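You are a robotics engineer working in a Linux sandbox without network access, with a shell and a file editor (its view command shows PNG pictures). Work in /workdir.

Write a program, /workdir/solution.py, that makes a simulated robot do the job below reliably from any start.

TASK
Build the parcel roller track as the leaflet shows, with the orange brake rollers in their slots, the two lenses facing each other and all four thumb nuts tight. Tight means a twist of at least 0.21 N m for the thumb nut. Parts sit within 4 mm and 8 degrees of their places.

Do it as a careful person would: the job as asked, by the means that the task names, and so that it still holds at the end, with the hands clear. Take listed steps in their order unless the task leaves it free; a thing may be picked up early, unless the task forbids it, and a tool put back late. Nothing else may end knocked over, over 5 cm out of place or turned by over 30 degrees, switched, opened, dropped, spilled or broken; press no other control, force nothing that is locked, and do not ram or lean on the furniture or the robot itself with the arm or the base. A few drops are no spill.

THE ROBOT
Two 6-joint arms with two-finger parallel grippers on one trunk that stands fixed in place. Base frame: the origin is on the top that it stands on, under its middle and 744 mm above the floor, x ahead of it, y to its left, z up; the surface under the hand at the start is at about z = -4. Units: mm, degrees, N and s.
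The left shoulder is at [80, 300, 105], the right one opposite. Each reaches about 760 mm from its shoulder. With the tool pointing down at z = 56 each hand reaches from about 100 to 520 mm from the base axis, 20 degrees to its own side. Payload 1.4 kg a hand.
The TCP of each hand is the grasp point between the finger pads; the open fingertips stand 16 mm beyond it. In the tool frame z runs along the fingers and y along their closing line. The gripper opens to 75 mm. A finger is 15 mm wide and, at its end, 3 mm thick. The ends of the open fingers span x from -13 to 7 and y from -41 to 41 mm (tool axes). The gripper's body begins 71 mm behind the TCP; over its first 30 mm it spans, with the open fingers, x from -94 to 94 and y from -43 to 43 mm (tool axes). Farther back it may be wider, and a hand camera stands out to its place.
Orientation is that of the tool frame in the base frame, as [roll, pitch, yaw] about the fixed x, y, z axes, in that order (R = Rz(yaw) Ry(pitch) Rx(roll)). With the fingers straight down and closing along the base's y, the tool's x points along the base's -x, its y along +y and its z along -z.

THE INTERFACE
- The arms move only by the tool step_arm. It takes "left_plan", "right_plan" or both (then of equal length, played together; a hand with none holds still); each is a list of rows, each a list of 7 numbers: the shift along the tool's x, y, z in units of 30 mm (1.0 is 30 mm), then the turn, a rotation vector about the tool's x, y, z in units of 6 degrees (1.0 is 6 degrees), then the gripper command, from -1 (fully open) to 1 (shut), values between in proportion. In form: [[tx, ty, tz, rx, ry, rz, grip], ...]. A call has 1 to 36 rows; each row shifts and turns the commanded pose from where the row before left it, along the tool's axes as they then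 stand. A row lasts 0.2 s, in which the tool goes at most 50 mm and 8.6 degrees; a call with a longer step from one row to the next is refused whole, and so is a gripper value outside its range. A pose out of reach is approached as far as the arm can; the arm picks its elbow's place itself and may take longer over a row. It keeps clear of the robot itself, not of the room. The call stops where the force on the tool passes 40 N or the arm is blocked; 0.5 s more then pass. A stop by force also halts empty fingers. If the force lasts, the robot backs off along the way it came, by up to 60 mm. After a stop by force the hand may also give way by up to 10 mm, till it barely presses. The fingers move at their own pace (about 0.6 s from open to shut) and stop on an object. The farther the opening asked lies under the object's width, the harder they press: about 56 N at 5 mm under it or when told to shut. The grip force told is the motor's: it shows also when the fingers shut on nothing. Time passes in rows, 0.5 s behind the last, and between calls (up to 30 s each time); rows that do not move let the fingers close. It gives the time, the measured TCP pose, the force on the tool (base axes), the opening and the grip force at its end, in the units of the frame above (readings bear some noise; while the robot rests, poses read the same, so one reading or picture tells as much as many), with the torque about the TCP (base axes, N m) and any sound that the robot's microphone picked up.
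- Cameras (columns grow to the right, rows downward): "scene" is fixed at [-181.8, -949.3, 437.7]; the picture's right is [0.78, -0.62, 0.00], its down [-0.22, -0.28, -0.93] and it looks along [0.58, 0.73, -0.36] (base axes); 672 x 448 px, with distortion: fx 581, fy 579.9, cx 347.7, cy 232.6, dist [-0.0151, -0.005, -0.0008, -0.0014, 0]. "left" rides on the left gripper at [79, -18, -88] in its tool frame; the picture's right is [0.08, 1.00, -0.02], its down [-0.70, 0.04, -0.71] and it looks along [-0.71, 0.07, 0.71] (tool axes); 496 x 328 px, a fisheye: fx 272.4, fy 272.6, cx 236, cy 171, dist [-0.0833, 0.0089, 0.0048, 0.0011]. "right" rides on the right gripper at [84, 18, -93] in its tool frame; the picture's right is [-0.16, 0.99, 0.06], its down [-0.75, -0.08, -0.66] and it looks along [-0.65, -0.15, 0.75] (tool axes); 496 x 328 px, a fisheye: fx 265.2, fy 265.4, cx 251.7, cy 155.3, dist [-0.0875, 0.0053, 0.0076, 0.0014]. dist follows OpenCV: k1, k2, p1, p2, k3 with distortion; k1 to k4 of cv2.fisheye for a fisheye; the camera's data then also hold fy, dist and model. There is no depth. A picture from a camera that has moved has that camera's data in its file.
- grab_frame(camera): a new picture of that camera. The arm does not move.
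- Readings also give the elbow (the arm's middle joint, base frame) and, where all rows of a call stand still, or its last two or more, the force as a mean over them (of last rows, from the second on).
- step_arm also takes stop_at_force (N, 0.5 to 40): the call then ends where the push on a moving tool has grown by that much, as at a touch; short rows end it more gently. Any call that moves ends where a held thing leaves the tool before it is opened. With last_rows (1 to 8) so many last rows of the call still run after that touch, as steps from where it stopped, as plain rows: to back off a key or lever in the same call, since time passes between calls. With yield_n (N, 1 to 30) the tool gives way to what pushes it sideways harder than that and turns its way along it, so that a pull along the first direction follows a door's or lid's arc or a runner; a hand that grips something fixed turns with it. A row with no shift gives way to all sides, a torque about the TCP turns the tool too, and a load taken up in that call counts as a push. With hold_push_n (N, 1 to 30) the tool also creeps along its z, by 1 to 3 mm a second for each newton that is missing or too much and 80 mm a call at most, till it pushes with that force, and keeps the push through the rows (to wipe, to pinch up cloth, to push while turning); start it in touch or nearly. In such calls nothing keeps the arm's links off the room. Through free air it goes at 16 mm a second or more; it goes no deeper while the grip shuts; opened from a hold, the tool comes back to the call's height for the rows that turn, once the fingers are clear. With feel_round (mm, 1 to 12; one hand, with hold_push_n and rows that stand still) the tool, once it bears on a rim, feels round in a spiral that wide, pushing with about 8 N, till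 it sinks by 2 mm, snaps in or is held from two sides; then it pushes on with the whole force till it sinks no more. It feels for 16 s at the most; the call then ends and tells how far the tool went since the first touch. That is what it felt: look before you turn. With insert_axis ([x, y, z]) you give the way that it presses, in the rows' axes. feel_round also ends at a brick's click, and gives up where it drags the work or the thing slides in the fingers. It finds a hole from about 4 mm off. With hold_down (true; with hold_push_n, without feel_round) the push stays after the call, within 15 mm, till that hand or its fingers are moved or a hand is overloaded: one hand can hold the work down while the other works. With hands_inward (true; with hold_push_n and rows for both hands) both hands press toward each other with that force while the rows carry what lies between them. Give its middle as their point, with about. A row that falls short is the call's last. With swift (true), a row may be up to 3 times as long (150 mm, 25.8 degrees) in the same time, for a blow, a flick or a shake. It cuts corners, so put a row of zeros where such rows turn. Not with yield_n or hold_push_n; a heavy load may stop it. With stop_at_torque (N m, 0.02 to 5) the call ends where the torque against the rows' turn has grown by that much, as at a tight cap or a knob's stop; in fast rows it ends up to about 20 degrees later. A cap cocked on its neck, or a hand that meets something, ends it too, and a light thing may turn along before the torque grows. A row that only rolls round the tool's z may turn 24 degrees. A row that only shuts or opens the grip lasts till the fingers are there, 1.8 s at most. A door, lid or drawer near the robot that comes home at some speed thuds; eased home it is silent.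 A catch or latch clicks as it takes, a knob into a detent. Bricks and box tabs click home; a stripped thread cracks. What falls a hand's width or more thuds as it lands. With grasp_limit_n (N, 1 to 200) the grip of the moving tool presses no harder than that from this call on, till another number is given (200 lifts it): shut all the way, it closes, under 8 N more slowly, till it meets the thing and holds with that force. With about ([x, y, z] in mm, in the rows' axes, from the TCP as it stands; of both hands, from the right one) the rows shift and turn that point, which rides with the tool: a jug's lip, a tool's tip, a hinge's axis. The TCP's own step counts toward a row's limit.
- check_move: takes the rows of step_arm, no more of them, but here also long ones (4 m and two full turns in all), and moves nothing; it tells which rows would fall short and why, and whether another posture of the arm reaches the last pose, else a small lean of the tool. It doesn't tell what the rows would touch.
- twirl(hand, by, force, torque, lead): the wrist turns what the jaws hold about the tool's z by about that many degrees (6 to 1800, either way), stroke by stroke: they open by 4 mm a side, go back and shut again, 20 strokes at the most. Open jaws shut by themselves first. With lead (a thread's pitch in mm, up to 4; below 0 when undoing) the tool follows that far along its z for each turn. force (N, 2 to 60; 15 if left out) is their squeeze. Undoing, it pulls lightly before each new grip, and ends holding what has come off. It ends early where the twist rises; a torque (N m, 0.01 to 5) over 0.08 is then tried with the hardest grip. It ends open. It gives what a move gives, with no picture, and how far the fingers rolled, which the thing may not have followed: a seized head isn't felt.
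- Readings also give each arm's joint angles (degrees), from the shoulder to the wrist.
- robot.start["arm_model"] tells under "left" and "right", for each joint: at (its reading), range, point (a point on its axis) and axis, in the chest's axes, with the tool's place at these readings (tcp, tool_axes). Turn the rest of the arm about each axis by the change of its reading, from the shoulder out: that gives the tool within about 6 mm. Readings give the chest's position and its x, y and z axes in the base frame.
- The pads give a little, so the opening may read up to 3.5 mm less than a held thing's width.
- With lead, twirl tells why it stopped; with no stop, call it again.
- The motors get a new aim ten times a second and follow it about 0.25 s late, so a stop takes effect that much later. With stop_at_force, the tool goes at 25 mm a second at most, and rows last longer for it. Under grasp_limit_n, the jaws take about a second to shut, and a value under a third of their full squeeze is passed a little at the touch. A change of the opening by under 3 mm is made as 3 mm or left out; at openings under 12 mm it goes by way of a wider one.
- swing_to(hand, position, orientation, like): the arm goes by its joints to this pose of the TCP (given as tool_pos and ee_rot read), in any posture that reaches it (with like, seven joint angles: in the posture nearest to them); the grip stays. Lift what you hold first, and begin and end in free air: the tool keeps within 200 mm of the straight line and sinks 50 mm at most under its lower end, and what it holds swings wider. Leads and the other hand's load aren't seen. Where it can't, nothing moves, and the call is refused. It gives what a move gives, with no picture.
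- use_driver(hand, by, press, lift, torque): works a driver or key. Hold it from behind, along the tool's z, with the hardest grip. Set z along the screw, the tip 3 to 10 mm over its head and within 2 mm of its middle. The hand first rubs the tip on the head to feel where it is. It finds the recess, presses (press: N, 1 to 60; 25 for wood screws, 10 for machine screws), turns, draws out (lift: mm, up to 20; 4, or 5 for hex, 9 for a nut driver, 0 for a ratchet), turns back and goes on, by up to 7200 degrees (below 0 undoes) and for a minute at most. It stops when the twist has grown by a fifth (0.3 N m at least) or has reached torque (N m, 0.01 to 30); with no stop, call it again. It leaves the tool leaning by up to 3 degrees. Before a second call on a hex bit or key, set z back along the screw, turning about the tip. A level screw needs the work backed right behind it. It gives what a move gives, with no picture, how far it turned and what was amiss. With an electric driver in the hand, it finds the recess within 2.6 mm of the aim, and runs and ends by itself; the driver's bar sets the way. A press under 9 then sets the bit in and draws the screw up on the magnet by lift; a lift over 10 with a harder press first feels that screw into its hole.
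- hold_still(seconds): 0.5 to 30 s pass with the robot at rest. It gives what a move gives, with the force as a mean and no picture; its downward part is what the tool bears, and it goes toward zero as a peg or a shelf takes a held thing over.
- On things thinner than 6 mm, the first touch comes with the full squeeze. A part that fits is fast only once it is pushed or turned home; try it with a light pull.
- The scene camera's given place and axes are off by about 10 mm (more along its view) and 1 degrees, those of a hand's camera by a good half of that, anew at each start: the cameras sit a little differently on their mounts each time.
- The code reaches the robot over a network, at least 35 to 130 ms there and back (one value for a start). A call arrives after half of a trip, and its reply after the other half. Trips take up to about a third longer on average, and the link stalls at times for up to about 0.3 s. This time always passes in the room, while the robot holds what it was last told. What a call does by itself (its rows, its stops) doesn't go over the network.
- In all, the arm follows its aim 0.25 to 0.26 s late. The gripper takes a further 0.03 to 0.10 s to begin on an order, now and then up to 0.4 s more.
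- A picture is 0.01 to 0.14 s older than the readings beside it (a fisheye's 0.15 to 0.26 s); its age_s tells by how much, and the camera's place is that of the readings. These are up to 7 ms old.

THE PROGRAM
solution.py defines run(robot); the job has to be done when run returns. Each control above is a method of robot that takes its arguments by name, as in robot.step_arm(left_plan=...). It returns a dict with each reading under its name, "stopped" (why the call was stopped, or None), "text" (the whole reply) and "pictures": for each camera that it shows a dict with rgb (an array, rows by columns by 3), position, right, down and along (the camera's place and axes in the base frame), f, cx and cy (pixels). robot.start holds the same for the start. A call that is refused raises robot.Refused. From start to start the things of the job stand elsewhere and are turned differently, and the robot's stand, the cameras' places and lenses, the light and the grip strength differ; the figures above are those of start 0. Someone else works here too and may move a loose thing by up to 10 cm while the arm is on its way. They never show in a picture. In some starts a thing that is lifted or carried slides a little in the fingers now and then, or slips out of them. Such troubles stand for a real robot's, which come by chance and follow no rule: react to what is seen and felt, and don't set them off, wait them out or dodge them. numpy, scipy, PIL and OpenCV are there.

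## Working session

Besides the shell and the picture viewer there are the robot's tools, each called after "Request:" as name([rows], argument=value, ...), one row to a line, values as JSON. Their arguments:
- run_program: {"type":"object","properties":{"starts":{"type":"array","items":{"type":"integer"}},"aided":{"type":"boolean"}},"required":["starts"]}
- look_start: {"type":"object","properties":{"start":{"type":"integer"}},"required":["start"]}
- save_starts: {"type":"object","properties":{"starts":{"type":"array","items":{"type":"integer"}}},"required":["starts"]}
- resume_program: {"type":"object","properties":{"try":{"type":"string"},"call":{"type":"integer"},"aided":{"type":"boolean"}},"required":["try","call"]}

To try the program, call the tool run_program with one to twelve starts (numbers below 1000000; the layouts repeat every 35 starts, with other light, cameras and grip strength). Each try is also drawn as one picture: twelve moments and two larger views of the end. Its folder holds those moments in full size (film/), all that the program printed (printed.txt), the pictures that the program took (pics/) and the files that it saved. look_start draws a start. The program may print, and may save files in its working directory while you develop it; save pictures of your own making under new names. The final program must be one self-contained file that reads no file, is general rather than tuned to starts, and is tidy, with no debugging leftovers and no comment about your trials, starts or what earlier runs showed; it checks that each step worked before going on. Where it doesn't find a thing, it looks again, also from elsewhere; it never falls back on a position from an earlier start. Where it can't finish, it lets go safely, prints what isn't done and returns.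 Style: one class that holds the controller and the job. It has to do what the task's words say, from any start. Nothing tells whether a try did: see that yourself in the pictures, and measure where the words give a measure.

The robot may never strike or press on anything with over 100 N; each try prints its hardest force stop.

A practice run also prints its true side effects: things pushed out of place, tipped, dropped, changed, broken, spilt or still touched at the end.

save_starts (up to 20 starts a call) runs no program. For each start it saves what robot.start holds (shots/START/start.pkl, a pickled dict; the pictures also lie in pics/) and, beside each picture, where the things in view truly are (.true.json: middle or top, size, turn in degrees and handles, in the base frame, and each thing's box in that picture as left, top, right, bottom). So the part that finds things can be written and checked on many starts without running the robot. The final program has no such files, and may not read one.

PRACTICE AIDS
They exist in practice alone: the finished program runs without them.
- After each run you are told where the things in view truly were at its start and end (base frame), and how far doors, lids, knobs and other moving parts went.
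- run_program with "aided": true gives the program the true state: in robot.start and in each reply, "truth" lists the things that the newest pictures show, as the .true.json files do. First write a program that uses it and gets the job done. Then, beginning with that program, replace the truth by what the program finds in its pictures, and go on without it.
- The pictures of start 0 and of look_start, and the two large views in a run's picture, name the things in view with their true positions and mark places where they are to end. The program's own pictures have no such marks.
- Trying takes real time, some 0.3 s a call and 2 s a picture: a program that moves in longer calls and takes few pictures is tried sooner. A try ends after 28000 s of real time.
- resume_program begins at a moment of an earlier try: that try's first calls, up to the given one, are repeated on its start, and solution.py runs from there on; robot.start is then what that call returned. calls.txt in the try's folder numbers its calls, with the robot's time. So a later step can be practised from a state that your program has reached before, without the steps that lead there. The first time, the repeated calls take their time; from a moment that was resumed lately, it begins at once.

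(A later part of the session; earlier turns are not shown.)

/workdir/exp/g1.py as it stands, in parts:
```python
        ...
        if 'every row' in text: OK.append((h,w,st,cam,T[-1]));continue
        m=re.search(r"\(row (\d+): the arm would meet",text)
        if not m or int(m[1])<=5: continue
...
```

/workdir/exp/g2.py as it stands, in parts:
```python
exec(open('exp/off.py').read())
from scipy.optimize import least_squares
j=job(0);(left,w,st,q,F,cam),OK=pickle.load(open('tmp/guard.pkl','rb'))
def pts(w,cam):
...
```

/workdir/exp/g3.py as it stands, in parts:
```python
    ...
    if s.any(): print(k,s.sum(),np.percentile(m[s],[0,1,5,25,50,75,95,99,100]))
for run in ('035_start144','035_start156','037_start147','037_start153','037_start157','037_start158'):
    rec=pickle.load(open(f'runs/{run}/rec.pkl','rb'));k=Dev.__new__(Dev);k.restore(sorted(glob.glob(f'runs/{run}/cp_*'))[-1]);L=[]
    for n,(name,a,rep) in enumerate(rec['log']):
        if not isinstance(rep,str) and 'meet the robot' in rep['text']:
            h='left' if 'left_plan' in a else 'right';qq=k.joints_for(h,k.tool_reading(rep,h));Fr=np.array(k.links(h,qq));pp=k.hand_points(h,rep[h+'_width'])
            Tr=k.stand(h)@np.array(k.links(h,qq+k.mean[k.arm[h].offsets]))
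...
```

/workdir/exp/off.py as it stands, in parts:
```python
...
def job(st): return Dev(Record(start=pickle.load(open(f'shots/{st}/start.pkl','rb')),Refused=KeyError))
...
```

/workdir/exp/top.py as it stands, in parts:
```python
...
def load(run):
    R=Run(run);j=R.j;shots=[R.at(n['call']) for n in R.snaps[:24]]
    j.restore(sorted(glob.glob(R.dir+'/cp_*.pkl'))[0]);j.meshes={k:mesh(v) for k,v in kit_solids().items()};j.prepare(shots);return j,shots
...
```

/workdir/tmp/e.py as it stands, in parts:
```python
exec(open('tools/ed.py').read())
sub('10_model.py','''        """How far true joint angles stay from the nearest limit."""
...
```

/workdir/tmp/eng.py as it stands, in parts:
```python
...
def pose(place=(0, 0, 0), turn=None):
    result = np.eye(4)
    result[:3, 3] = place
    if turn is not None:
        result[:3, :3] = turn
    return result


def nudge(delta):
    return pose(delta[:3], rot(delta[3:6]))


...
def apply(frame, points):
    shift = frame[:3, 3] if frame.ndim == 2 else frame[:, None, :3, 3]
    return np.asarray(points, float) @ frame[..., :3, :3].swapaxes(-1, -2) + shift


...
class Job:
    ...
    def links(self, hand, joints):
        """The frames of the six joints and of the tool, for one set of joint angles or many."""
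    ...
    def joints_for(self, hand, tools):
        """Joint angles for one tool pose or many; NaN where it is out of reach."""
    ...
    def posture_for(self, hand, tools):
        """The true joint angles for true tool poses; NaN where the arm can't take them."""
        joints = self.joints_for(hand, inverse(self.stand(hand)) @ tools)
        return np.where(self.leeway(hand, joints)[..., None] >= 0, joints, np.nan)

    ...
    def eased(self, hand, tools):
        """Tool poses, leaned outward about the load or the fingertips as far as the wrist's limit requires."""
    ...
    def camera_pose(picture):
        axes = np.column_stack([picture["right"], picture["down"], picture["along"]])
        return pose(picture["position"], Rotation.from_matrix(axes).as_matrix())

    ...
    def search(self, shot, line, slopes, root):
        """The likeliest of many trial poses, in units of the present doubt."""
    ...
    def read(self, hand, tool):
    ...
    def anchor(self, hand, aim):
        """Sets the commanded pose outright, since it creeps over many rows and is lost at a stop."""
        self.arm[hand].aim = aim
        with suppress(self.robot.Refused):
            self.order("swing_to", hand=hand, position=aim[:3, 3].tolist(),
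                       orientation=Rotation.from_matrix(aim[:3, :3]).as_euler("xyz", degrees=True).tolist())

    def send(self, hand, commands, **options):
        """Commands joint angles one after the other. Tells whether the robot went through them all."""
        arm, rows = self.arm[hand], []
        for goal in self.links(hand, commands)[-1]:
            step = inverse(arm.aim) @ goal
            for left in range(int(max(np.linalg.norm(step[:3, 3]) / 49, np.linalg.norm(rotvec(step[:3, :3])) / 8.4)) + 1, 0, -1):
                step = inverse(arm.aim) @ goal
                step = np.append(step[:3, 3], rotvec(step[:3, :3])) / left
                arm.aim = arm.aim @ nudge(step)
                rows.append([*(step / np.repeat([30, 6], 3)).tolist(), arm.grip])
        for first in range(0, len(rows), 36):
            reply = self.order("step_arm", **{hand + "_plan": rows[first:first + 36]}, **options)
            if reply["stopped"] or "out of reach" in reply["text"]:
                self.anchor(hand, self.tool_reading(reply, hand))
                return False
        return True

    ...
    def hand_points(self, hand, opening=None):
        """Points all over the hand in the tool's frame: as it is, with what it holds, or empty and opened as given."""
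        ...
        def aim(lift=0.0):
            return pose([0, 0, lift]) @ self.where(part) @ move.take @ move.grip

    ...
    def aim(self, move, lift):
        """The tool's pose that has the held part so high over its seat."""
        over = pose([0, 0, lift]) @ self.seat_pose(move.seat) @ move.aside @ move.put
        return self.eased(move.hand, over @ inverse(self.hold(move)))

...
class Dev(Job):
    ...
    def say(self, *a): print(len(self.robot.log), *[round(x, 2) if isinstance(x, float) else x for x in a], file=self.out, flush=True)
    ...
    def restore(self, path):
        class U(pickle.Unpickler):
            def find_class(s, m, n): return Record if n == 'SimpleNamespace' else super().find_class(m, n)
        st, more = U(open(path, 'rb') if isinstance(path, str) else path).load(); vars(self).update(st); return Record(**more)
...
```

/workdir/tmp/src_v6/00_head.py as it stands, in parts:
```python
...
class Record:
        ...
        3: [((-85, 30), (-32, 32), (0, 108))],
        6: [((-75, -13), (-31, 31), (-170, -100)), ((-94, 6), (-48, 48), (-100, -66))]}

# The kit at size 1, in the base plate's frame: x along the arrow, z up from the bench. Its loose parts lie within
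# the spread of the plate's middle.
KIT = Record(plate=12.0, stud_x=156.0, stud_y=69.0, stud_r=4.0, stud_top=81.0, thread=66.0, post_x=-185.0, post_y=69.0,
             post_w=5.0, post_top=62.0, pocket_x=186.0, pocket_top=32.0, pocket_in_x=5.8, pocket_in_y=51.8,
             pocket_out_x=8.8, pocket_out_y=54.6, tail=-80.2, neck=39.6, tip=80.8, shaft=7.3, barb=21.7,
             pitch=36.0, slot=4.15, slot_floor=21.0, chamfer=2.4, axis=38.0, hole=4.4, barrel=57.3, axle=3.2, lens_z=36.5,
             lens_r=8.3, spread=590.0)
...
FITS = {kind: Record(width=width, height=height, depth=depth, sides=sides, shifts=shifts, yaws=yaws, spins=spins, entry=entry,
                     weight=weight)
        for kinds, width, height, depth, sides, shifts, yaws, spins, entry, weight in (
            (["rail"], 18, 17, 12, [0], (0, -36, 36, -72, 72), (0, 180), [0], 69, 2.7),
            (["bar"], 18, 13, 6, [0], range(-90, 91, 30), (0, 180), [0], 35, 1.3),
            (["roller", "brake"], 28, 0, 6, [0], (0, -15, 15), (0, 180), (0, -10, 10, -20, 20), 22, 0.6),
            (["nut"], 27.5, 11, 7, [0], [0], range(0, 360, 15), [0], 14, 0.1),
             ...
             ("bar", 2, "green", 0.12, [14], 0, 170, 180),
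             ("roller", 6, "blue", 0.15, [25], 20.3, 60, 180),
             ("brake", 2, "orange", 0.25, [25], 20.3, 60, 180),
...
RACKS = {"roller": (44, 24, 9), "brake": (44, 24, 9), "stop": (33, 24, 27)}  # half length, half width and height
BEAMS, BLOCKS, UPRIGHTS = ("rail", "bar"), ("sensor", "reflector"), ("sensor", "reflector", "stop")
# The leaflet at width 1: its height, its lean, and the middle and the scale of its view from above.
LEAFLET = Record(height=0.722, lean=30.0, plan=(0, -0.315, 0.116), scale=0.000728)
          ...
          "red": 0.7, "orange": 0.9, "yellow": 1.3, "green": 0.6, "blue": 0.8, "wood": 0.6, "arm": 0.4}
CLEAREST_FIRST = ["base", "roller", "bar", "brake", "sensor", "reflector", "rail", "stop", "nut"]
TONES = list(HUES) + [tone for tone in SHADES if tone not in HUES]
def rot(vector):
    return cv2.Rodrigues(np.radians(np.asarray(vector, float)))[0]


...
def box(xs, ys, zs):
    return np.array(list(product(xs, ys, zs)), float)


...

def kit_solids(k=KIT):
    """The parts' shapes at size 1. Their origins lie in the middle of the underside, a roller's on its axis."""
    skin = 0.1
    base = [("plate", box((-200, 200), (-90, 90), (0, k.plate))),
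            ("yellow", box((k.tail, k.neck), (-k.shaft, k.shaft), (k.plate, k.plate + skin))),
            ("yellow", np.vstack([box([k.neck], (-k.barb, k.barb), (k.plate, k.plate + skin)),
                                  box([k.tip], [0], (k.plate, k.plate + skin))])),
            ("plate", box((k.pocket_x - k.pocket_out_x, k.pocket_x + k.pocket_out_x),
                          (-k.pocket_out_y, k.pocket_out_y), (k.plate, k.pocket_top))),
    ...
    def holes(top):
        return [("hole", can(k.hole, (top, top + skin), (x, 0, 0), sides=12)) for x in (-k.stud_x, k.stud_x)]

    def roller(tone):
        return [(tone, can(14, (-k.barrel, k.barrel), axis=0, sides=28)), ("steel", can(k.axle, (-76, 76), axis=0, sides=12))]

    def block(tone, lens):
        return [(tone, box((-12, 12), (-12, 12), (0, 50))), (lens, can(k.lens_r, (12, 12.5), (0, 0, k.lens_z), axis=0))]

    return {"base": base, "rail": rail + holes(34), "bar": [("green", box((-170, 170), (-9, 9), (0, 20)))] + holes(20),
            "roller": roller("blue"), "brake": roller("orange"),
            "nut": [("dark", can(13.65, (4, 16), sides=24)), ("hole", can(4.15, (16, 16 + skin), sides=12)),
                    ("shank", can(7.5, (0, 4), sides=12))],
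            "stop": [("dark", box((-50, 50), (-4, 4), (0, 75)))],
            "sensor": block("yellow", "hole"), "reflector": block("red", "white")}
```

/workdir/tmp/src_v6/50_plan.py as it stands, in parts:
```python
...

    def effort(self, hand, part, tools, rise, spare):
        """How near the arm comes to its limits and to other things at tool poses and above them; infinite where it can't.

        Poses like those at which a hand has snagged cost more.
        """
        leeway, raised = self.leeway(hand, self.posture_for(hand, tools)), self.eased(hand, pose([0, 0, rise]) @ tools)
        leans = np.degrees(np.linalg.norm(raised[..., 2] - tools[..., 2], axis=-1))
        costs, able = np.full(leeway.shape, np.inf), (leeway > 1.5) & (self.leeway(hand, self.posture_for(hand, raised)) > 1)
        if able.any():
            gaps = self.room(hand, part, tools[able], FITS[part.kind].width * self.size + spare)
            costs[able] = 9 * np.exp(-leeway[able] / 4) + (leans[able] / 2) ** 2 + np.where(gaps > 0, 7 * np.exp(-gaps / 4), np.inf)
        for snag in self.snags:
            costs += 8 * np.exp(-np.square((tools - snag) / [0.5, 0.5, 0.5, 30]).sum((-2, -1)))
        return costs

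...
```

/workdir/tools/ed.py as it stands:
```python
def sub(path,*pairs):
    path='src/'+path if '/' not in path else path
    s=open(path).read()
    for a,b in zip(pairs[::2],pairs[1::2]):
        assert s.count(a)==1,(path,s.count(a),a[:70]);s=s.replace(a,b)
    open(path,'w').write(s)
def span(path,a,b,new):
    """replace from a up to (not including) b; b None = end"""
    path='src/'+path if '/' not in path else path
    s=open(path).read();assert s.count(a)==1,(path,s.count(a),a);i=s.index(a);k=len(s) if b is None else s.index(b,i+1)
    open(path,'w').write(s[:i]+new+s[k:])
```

```bash
cd /workdir; cat > exp/g4.py <<'E'
exec(open('exp/off.py').read())
from scipy.optimize import least_squares
j=job(0);(left,w,st,q,F,cam),OK=pickle.load(open('tmp/guard.pkl','rb'))
E=[]
for run in ('035_start144','035_start156','037_start147','037_start153','037_start157','037_start158'):
    rec=pickle.load(open(f'runs/{run}/rec.pkl','rb'));k=Dev.__new__(Dev);k.restore(sorted(glob.glob(f'runs/{run}/cp_*'))[-1]);aim={};import re
    for n,(name,a,rep) in enumerate(rec['log']):
        if isinstance(rep,str): continue
        if name=='swing_to': aim[a['hand']]=pose(a['position'],Rotation.from_euler('xyz',a['orientation'],degrees=True).as_matrix())
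        if name=='step_arm':
            h='left' if 'left_plan' in a else 'right';m=re.search(r"\(row (\d+): the arm would meet",rep['text'])
            if h not in aim: continue
            for i,row in enumerate(a[h+'_plan']):
                aim[h]=aim[h]@nudge(np.array(row[:6])*np.repeat([30,6],3))
                if m and i+1==int(m[1]):
                    qq=k.joints_for(h,aim[h]);Fr=np.array(k.links(h,qq));Fr[:,:3,3]-=k.arm[h].foot;E.append((int(run[-3:])+1000,rep[h+'_width'],qq,Fr,k.arm[h].camera.local))
    e=[x for x in E if x[0]==int(run[-3:])+1000];print(run,len(e),e[0][2],e[-1][2],e[0][3][6,:3,3],'cam',e[0][4][:3,3],apply(e[0][3][6],e[0][4][:3,3]),e[0][1])
for s in (0,157):
    for l in (0,1): print(s,l,cam[(st==s)&(left==l)][0][:3,3])
pickle.dump([np.array(x) for x in zip(*E)],open('tmp/guard_real.pkl','wb'))
E
OMP_NUM_THREADS=1 python3 exp/g4.py
```

```text
035_start144 6 [  40.88  -41.06  140.07   77.82    8.82 -104.16] [  41.59  -41.06  140.91   77.08    8.86 -103.31] [136.16  28.39  94.13] cam [ 83.52  13.62 -90.95] [182.72 -23.06 197.17] 45.8
035_start156 2 [ -20.62  -41.93  141.47   74.07   12.06 -107.34] [ -20.67  -41.84  141.64   73.78   12.05 -107.29] [  98.28 -117.97   94.97] cam [ 74.97 -13.47 -87.79] [ 103.81 -171.03  198.23] 44.8
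037_start147 35 [-59.02 -38.91 140.8   75.84 -11.3  108.32] [  -1.47  -37.51  141.76   74.56   11.32 -106.09] [129.56 -72.92  90.53] cam [ 79.6  -18.58 -90.01] [184.54 -43.68 194.96] 43.2
037_start153 41 [  3.26 -15.23 136.04  54.67   1.55   5.45] [  4.83 -14.37 136.3   54.94   2.62   6.22] [166.83   9.2   42.71] cam [ 78.79 -22.1  -92.31] [ 80.07  -7.78 128.74] 27.0
037_start157 133 [ 59.33 -34.96 142.71  69.15   9.95  51.92] [ 62.39 -35.38 140.85  69.16  -7.33 -34.55] [49.67 94.3  58.91] cam [ 79.94 -17.15 -89.16] [-42.1   70.86 134.17] 38.0
037_start158 20 [ 23.88 -37.12 139.35  77.07  -7.4  110.93] [ 24.57 -39.58 140.45  76.56  -4.88 120.74] [ 94.97 110.02  88.82] cam [ 77.74 -16.31 -92.01] [ 78.62 174.89 190.32] 46.0
0 0 [ 83.91  17.56 -91.56]
0 1 [ 78.56 -17.27 -87.71]
157 0 [ 84.73  14.77 -89.7 ]
157 1 [ 79.94 -17.15 -89.16]
```

```bash
cd /workdir; cat > exp/g5.py <<'E'
exec(open('exp/off.py').read())
from scipy.optimize import least_squares
j=job(0);(left,w,st,q,F,cam),OK=pickle.load(open('tmp/guard.pkl','rb'));st2,w2,q2,F2,cam2=pickle.load(open('tmp/guard_real.pkl','rb'))
st,w,q,F,cam=[np.concatenate(x) for x in ((st,st2),(w,w2),(q,q2),(F,F2),(cam,cam2))]
def pts(w,cam):
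    j.arm['left'].camera.local=cam;return j.hand_points('left',w)
P=np.array([pts(a,c) for a,c in zip(w,cam)]);print(P.shape)
def inn(A): return np.einsum('nij,npj->npi',A[:,:3,:3],P)+A[:,None,:3,3]
W,V,U=inn(F[:,6]),inn(np.linalg.inv(F[:,0])@F[:,6]),inn(np.linalg.inv(F[:,1])@F[:,6])
def rb(X,lo,hi,R): return (np.linalg.norm(X-np.clip(X,lo,hi),axis=2)-R)
def gaps(p): return np.array([rb(W,(0,-p[0],0),(0,p[0],p[1]),p[2]),rb(W,(0,0,0),(0,0,p[3]),p[4]),rb(U,(0,-p[5],p[7]),(0,p[5],264),p[6])])
G=gaps([71.85,35.34,39.91,101.71,56.04,7.08,26.6,0.]);m=G.min((0,2));k=G.min(0).argmin(1)
if __name__=='__main__' and 'g5' in sys.argv[0]:
  for s in np.unique(st2): i=np.flatnonzero(st==s);print(s,np.percentile(m[i],[0,50,100]),P[i[0],k[i[0]]],V[i[0],k[i[0]]])
  for i in np.argsort(-m*(st<1000))[:22]: print(m[i].round(1),w[i],q[i].round(),P[i,k[i]].round(),V[i,k[i]].round())
  # probes that resemble the real stops
  for s in (1144,1147,1153):
    i=np.flatnonzero(st==s)[0];d=np.abs((q-q[i])*(0,.2,.2,.5,1,.5)).sum(1)+1e3*(st>1000);print('like',s,q[i].round())
    for n in np.argsort(d)[:4]: print('  ',m[n].round(1),w[n],q[n].round())
E
OMP_NUM_THREADS=1 python3 exp/g5.py
```

```text
(2294, 232, 3)
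1144 [10.06 11.15 11.79] [-94.  48. -66.] [ 49.16  20.93 143.25]
1147 [  2.32   8.46 138.74] [-94. -48. -66.] [ 52.15 -12.09 137.69]
1153 [0.89 6.63 9.03] [ 107.65  -13.54 -105.  ] [ 50.69  -0.73 138.89]
1156 [9.2  9.2  9.21] [-94.  48. -66.] [ 54.72  11.74 135.25]
1157 [-11.01   0.76   9.38] [  7.5 -19.   16. ] [87.69 -3.1  43.12]
1158 [ 5.6   7.72 14.93] [-94. -48. -66.] [ 52.28 -16.39 144.22]
62.7 36.0 [-85.  13. 119.  69.   5.  66.] [  8. -20.  16.] [170.  23.  14.]
26.6 36.0 [-96.  -1. 136.  60. -22.  54.] [-31. -58. -48.] [128.  23.  66.]
22.9 36.0 [-96.   0. 134.  54. -27.  13.] [106. -33. -97.] [ 66.  33. 130.]
15.8 36.0 [-111.  -23.  144.   60.  -31.   21.] [ 88. -32. -82.] [ 22.  58. 138.]
13.4 36.0 [-76. -14. 141.  56. -28.  19.] [106. -33. -97.] [ 29.  48. 143.]
13.4 36.0 [-59. -10. 139.  57. -27.  17.] [ 104.  -34. -103.] [ 37.  38. 150.]
12.5 36.0 [135. -33. 142.  61.  26. -21.] [ 91.  30. -82.] [ 18. -54. 139.]
11.8 36.0 [  1. -25. 141.  71. -10.  19.] [  8. -39. -40.] [68.  1. 97.]
11.6 36.0 [-34.  -8. 142.  58. -16.  25.] [ 87. -31. -78.] [ 42.  50. 119.]
11.3 36.0 [-46. -11. 147.  62.  -1.  80.] [-35. -62. -56.] [67. -1. 75.]
11.3 36.0 [ 65. -35. 135.  79.  10.  45.] [  8. -32. -20.] [ 65. -12. 115.]
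11.1 36.0 [ 37. -17. 143.  70.  -8. -71.] [ 8. 20. 16.] [ 65. -15.  21.]
11.1 12.0 [-116.  -25.  142.   58.  -25.   20.] [106. -33. -97.] [ 15.  49. 146.]
11.0 36.0 [ 58. -21. 131.  84. -12. -44.] [ 8. 20. 16.] [65. 16. 86.]
11.0 36.0 [-103.  -28.  142.   60.  -25.   20.] [ 87. -31. -78.] [ 29.  52. 133.]
10.9 12.0 [ 41. -15. 133.  63.  19.  14.] [ 109.   -8. -102.] [ 45.   7. 157.]
10.8 36.0 [ 16. -34. 139.  75. -14.  17.] [  8. -39. -40.] [ 64.   8. 118.]
10.7 36.0 [-19. -37. 144.  70.  13. -12.] [  8.  44. -56.] [ 66.   6. 111.]
10.6 36.0 [112. -56. 140.  74.   5. -17.] [  8.  39. -40.] [ 60.  10. 129.]
10.6 36.0 [ 29. -33. 137.  78.  -7. -27.] [  8.  32. -20.] [ 62.  22. 110.]
10.6 36.0 [-16. -22. 134.  60. -11.   1.] [ 109.   -8. -102.] [ 40.   8. 155.]
10.6 36.0 [  4. -27. 133.  82.   9.  41.] [  8. -25.   0.] [ 66. -10. 100.]
like 1144 [  41.  -41.  140.   78.    9. -104.]
   -10.3 36.0 [ 59. -40. 147.  72.   5. -82.]
   7.3 36.0 [125. -31. 144.  69.   9. -80.]
   -9.7 36.0 [ 35. -28. 144.  76.   8. -72.]
   -8.9 36.0 [ 70. -41. 146.  73.  10. -71.]
like 1147 [-59. -39. 141.  76. -11. 108.]
   -9.8 36.0 [-35. -51. 144.  75.  -5.  77.]
   -3.8 36.0 [ 69. -46. 146.  72.   7. 102.]
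   -7.3 36.0 [-100.  -50.  143.   78.    8.  102.]
   -4.8 36.0 [ 15. -35. 146.  71.   4.  95.]
like 1153 [  3. -15. 136.  55.   2.   5.]
   1.2 36.0 [108. -18. 137.  54.   1.  -0.]
   4.4 36.0 [-51.  -1. 137.  53.  -0.   5.]
   -0.2 36.0 [-20.  -9. 137.  54.   2.  12.]
   10.0 36.0 [-25. -18. 134.  61.   2.   4.]
```

```bash
cd /workdir; python3 - <<'E'
exec(open('tools/ed.py').read())
sub('src/00_head.py','''((-94, 6), (-48, 48), (-100, -66))]}
''','''((-94, 6), (-48, 48), (-100, -66))]}
# The zones round its foot that the robot keeps a hand out of, each as the corners of a core and the distance from it.
GUARD = (((0, -72, 0), (0, 72, 35), 47), ((0, 0, 0), (0, 0, 103), 67))
''')
sub('src/50_plan.py','''    def effort(self''','''    def guard_gap(self, hand, postures, opening):
        """How far the robot itself takes an open hand to be from the zones round its foot."""
        arm = self.arm[hand]
        points = apply(self.links(hand, postures - self.mean[arm.offsets])[-1], self.hand_points(hand, opening)) - arm.foot
        return np.min([np.linalg.norm(points - np.clip(points, *core), axis=2) - radius for *core, radius in GUARD], (0, 2))

    def effort(self''',
'''        leeway, raised = self.leeway(hand, self.posture_for(hand, tools)), self.eased(hand, pose([0, 0, rise]) @ tools)
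''','''        postures, opening = self.posture_for(hand, tools), FITS[part.kind].width * self.size + spare
        leeway, raised = self.leeway(hand, postures), self.eased(hand, pose([0, 0, rise]) @ tools)
''',
'''tools[able], FITS[part.kind].width * self.size + spare)
''','''tools[able], opening)
''',
'''7 * np.exp(-gaps / 4), np.inf)
''','''7 * np.exp(-gaps / 4), np.inf)
            costs[able] += 22 * np.exp(-self.guard_gap(hand, postures[able], opening) / 7)
''')
E
RAW=1 OMP_NUM_THREADS=1 python3 exp/ov.py 037_start162 2 1.5 480 546 581 629; cp tmp/a.png tmp/b.png; sed -n '/^172 held/,+14p' runs/031_start132/say.txt | cut -c1-150; RAW=1 OMP_NUM_THREADS=1 python3 exp/ov.py 031_start132 3 1 174-186; python3 -c "
import cv2,numpy as np
a,b=cv2.imread('tmp/a.png'),cv2.imread('tmp/b.png');cv2.imwrite('tmp/a.png',np.vstack([b,a[:328]]))"; ls runs/031_start132/cp* runs/037_start162/cp* | tr '\n' ' '
```

```text
172 held 0.69 [ 3.12 -0.34  0.36 -0.6  -0.08 -0.68]
173 EXTRA step_arm {'stopped': 'stopped in row 9 (right hand): the held thing left the tool; the commanded pose is now the measured one'}
174 TROUBLE the rail isn't where it should be
185 find rail [0.03 0.01]
267 find rail [0.01 0.01]
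267 TROUBLE no rail is seen
347 find rail [0.05 0.02]
347 TROUBLE no rail is seen
427 find rail [0.06 0.01]
427 TROUBLE no rail is seen
507 find rail [0.04 0.  ]
507 TROUBLE no rail is seen
587 find rail [0.03 0.02]
587 TROUBLE no rail is seen
667 find rail [0.06 0.02]
runs/031_start132/cp_0118_rail.pkl runs/031_start132/cp_0160_rail.pkl runs/031_start132/cp_0174_rail.pkl runs/031_start132/cp_0267_rail.pkl runs/031_start132/cp_0347_rail.pkl runs/031_start132/cp_0427_rail.pkl runs/031_start132/cp_0507_rail.pkl runs/031_start132/cp_0587_rail.pkl runs/031_start132/cp_0667_rail.pkl runs/031_start132/cp_0747_rail.pkl runs/031_start132/cp_0827_rail.pkl runs/031_start132/cp_0907_rail.pkl runs/031_start132/cp_0987_rail.pkl runs/031_start132/cp_1067_end.pkl runs/037_start162/cp_0118_rail.pkl runs/037_start162/cp_0157_rail.pkl runs/037_start162/cp_0195_roller.pkl runs/037_start162/cp_0222_roller.pkl runs/037_start162/cp_0249_roller.pkl runs/037_start162/cp_0280_roller.pkl runs/037_start162/cp_0305_roller.pkl runs/037_start162/cp_0338_roller.pkl runs/037_start162/cp_0367_brake.pkl runs/037_start162/cp_0403_brake.pkl runs/037_start162/cp_0435_bar.pkl runs/037_start162/cp_0450_bar.pkl runs/037_start162/cp_0505_bar.pkl runs/037_start162/cp_0708_bar.pkl runs/037_start162/cp_0918_bar.pkl runs/037_start162/cp_1114_bar.pkl runs/037_start162/cp_1309_bar.pkl runs/037_start162/cp_1502_bar.pkl runs/037_start162/cp_1705_end.pkl 
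```

View /workdir/tmp/a.png

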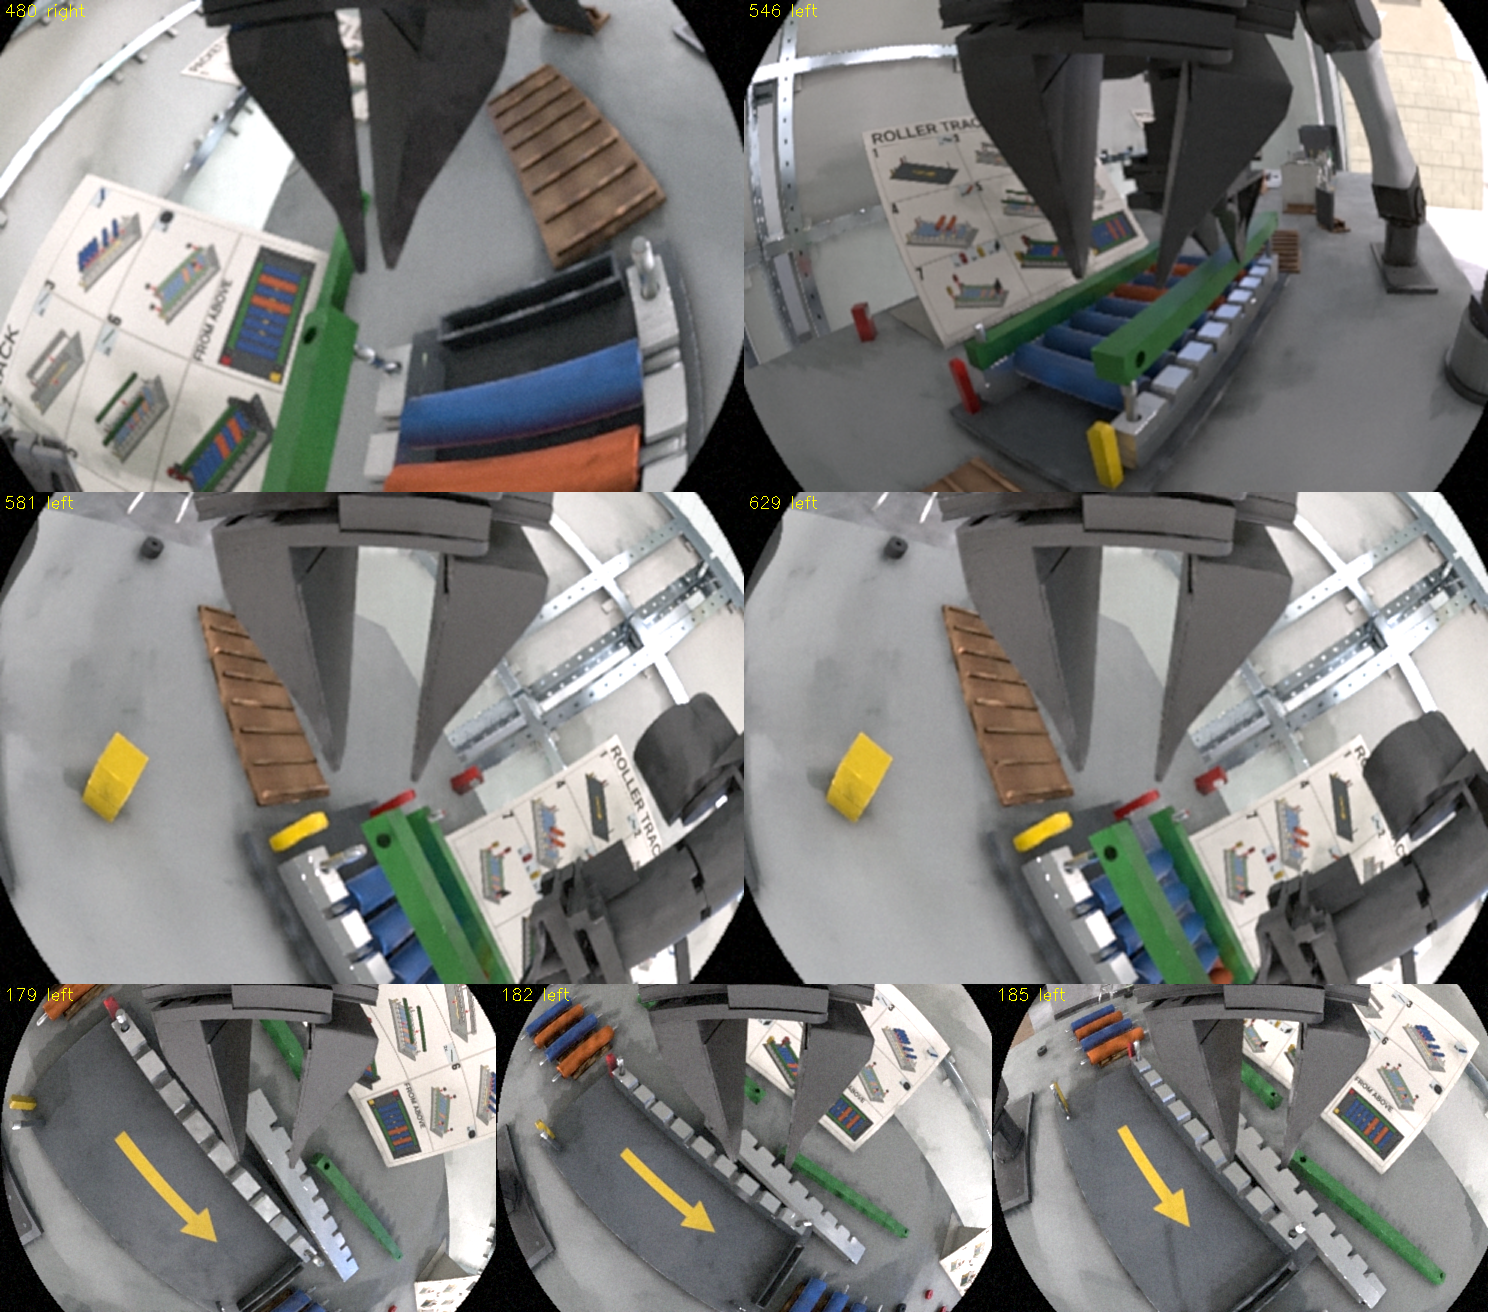

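```bash
cd /workdir; python3 - <<'E'
import glob,collections,numpy as np
D=collections.defaultdict(list)
for f in glob.glob('runs/0[23]*/say.txt'):
    k=None
    for l in open(f):
        p=l.split()
        if len(p)>2 and p[1]=='==': k=p[2]
        if len(p)==4 and p[1]=='width': D[k+('162' if 'start162' in f and k=='bar' else '')].append(float(p[2])-float(p[3]))
for k,v in D.items(): print(k,len(v),np.percentile(v,[0,2,25,50,75,98,100]).round(2), np.sort(v)[-7:].round(1))
E
cat dev/drop.py; sed -n 30,60p exp/off.py | cut -c1-250
```

```text
rail 133 [-0.45 -0.33 -0.2  -0.14 -0.06  0.07  0.16] [0.1 0.1 0.1 0.1 0.1 0.1 0.2]
roller 300 [-1.38 -1.32 -1.13 -1.05 -0.96 -0.79 -0.69] [-0.8 -0.8 -0.8 -0.8 -0.8 -0.8 -0.7]
brake 98 [-1.31 -1.23 -1.11 -1.02 -0.92 -0.76  2.56] [-0.8 -0.8 -0.8 -0.8 -0.8 -0.7  2.6]
bar 96 [-0.91 -0.84 -0.72 -0.63 -0.52 -0.34 -0.31] [-0.4 -0.4 -0.4 -0.4 -0.3 -0.3 -0.3]
nut 194 [-12.73  -2.79  -2.21  -1.38  -0.87  -0.43   0.15] [-0.5 -0.5 -0.4 -0.4 -0.3 -0.3  0.1]
reflector 53 [-1.   -1.   -0.89 -0.8  -0.7  -0.39  6.53] [-0.6 -0.6 -0.6 -0.6 -0.5 -0.4  6.5]
sensor 55 [-1.14 -1.   -0.91 -0.83 -0.78 -0.64 -0.55] [-0.7 -0.7 -0.7 -0.7 -0.7 -0.6 -0.6]
stop 44 [-0.95 -0.95 -0.79 -0.68 -0.6  -0.52 -0.5 ] [-0.6 -0.6 -0.6 -0.6 -0.6 -0.5 -0.5]
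bar162 8 [-0.69 -0.69  0.72  1.28  1.31  1.36  1.37] [-0.7  1.2  1.3  1.3  1.3  1.3  1.4]
WHEN = [0.05, None, 0.4, None, 0.65, None, 0.25, None, 0.9, None]
def main(j):
    j.restore(CP); travel = Job.travel; place = Job.place; todo = list(WHEN); now = [None]
    def place2(self, move):
        if not todo: raise SystemError
        now[0] = todo.pop(0); place(self, move)
    def travel2(self, hand, goal, path=None):
        if self.arm[hand].held and now[0]:
            path = self.route(hand, goal); k = max(int(now[0] * len(path)), 2); now[0] = None
            travel(self, hand, path[k], path[:k + 1]); print(len(self.robot.log), 'DROP', self.arm[hand].held.kind, self.where(self.arm[hand].held)[:3, 3])
            self.set_grip(hand, self.arm[hand].width + 8); self.shut(hand); path = None
        travel(self, hand, goal, path)
    Job.place, Job.travel = place2, travel2
    try: j.build()
    except SystemError: pass
    j.finish()
    from multiprocessing import Pool
    cv2.setNumThreads(1)
    return list(Pool(2).imap(f,L))
def surveyed(st,name='all'):
    j,shots=album(st);H={h:j.arm[h].hull for h in HANDS};j.restore(f'tmp/cp_0000_{name}{st}.pkl')
    for h in HANDS:j.arm[h].hull=H[h]
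    j.prepare(shots)
    return j,shots
def topview(j,shots,label='',level=0.0):
    for s in shots:
        for k in range(3): s.layers[k]=np.ascontiguousarray(s.layers['rgb'][...,k])
    im=np.dstack([j.gather(shots,k,j.grid(BENCH,level)) for k in (2,1,0)])
    im=(np.clip(im/200,0,1)**.8*255).astype(np.uint8).copy()
    for p,F in j.scenery():
        if p.parent in HANDS: continue
        c=apply(F,j.scale_of(p)*p.mesh.corners)[:,:2];c=((c-[BENCH[0][0],BENCH[1][0]])/CELL)[:,::-1]
        cv2.polylines(im,[cv2.convexHull(np.round(c).astype(np.int32))],True,(255,0,255),1)
    im=im[::-1,::-1].copy();cv2.putText(im,str(label),(5,20),0,.7,(0,255,255),2);return im
def sheet(R,cols,path='tmp/a.png'):
    R=list(R)+[R[0]*0]*(-len(R)%cols);cv2.imwrite(path,np.vstack([np.hstack(R[i:i+cols]) for i in range(0,len(R),cols)]))
def rel_err(j,T,p):
    b=[t for t in T if t['name']=='track base'][0];Bt=pose([*b['centre'][:2],0],rot([0,0,b['yaw']]))
    tr=[apply(inverse(Bt),t['centre'])[:2] for t in T if KN[t['name']]==p.kind];q=(inverse(j.where(j.base))@j.where(p))[:2,3]
    return min([np.linalg.norm(q-c) for c in tr],default=-1)
```

```bash
cd /workdir; python3 - <<'E'
exec(open('tools/ed.py').read())
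sub('src/00_head.py',
'''            (["roller", "brake"], 28''','''            (["fallen rail"], 34, 11, 7, (0, 180), (-72, 72), [0], [0], 0, 2.7),
            (["fallen bar"], 20, 11, 7, (0, 180), (-72, 72, -100, 100), [0], [0], 0, 1.3),
            (["roller", "brake"], 28''',
'''             ("roller", 6,''','''             ("fallen rail", 0, "bright", 0.08, [17], 0, 170, 180),
             ("fallen bar", 0, "green", 0.12, [14], 0, 170, 180),
             ("roller", 6,''',
'''BEAMS, BLOCKS, UPRIGHTS = ("rail", "bar"), ("sensor", "reflector"), ("sensor", "reflector", "stop")
''','''FALLEN = {"rail": "fallen rail", "bar": "fallen bar"}  # a beam on its side counts as a kind of its own
BEAMS, BLOCKS, UPRIGHTS = (*FALLEN, *FALLEN.values()), ("sensor", "reflector"), ("sensor", "reflector", "stop")
MEETING = np.array([[210, -120, 170], [400, 120, 320]])  # the space in which one hand passes a part to the other
''',
'''"reflector", "rail", "stop", "nut"]''','''"reflector", "rail", *FALLEN.values(), "stop", "nut"]''',
'''def kit_solids(k=KIT):''','''def toppled(kind, size=1.0):
    """The pose of a beam's own frame in the frame that it has when fallen."""
    return pose(size * np.array([0, FITS[FALLEN[kind]].width, FITS[kind].width]) / 2, rot([90, 0, 0]))


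def kit_solids(k=KIT):''')
span('src/00_head.py','''    return {"base": base, "rail"''','''            "roller": roller("blue")''','''    beams = {"rail": rail + holes(34), "bar": [("green", box((-170, 170), (-9, 9), (0, 20)))] + holes(20)}
    return {"base": base, **beams,
            **{FALLEN[kind]: [(tone, apply(toppled(kind), points)) for tone, points in solids] for kind, solids in beams.items()},
''')
E
sed -n '/beams = {/,/^class Trouble/p' src/00_head.py; cat tools/ed.py
```

```text
    beams = {"rail": rail + holes(34), "bar": [("green", box((-170, 170), (-9, 9), (0, 20)))] + holes(20)}
    return {"base": base, **beams,
            **{FALLEN[kind]: [(tone, apply(toppled(kind), points)) for tone, points in solids] for kind, solids in beams.items()},
            "roller": roller("blue"), "brake": roller("orange"),
            "nut": [("dark", can(13.65, (4, 16), sides=24)), ("hole", can(4.15, (16, 16 + skin), sides=12)),
                    ("shank", can(7.5, (0, 4), sides=12))],
            "stop": [("dark", box((-50, 50), (-4, 4), (0, 75)))],
            "sensor": block("yellow", "hole"), "reflector": block("red", "white")}
def sub(path,*pairs):
    path='src/'+path if '/' not in path else path
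    s=open(path).read()
    for a,b in zip(pairs[::2],pairs[1::2]):
        assert s.count(a)==1,(path,s.count(a),a[:70]);s=s.replace(a,b)
    open(path,'w').write(s)
def span(path,a,b,new):
    """replace from a up to (not including) b; b None = end"""
    path='src/'+path if '/' not in path else path
    s=open(path).read();assert s.count(a)==1,(path,s.count(a),a);i=s.index(a);k=len(s) if b is None else s.index(b,i+1)
    open(path,'w').write(s[:i]+new+s[k:])
```

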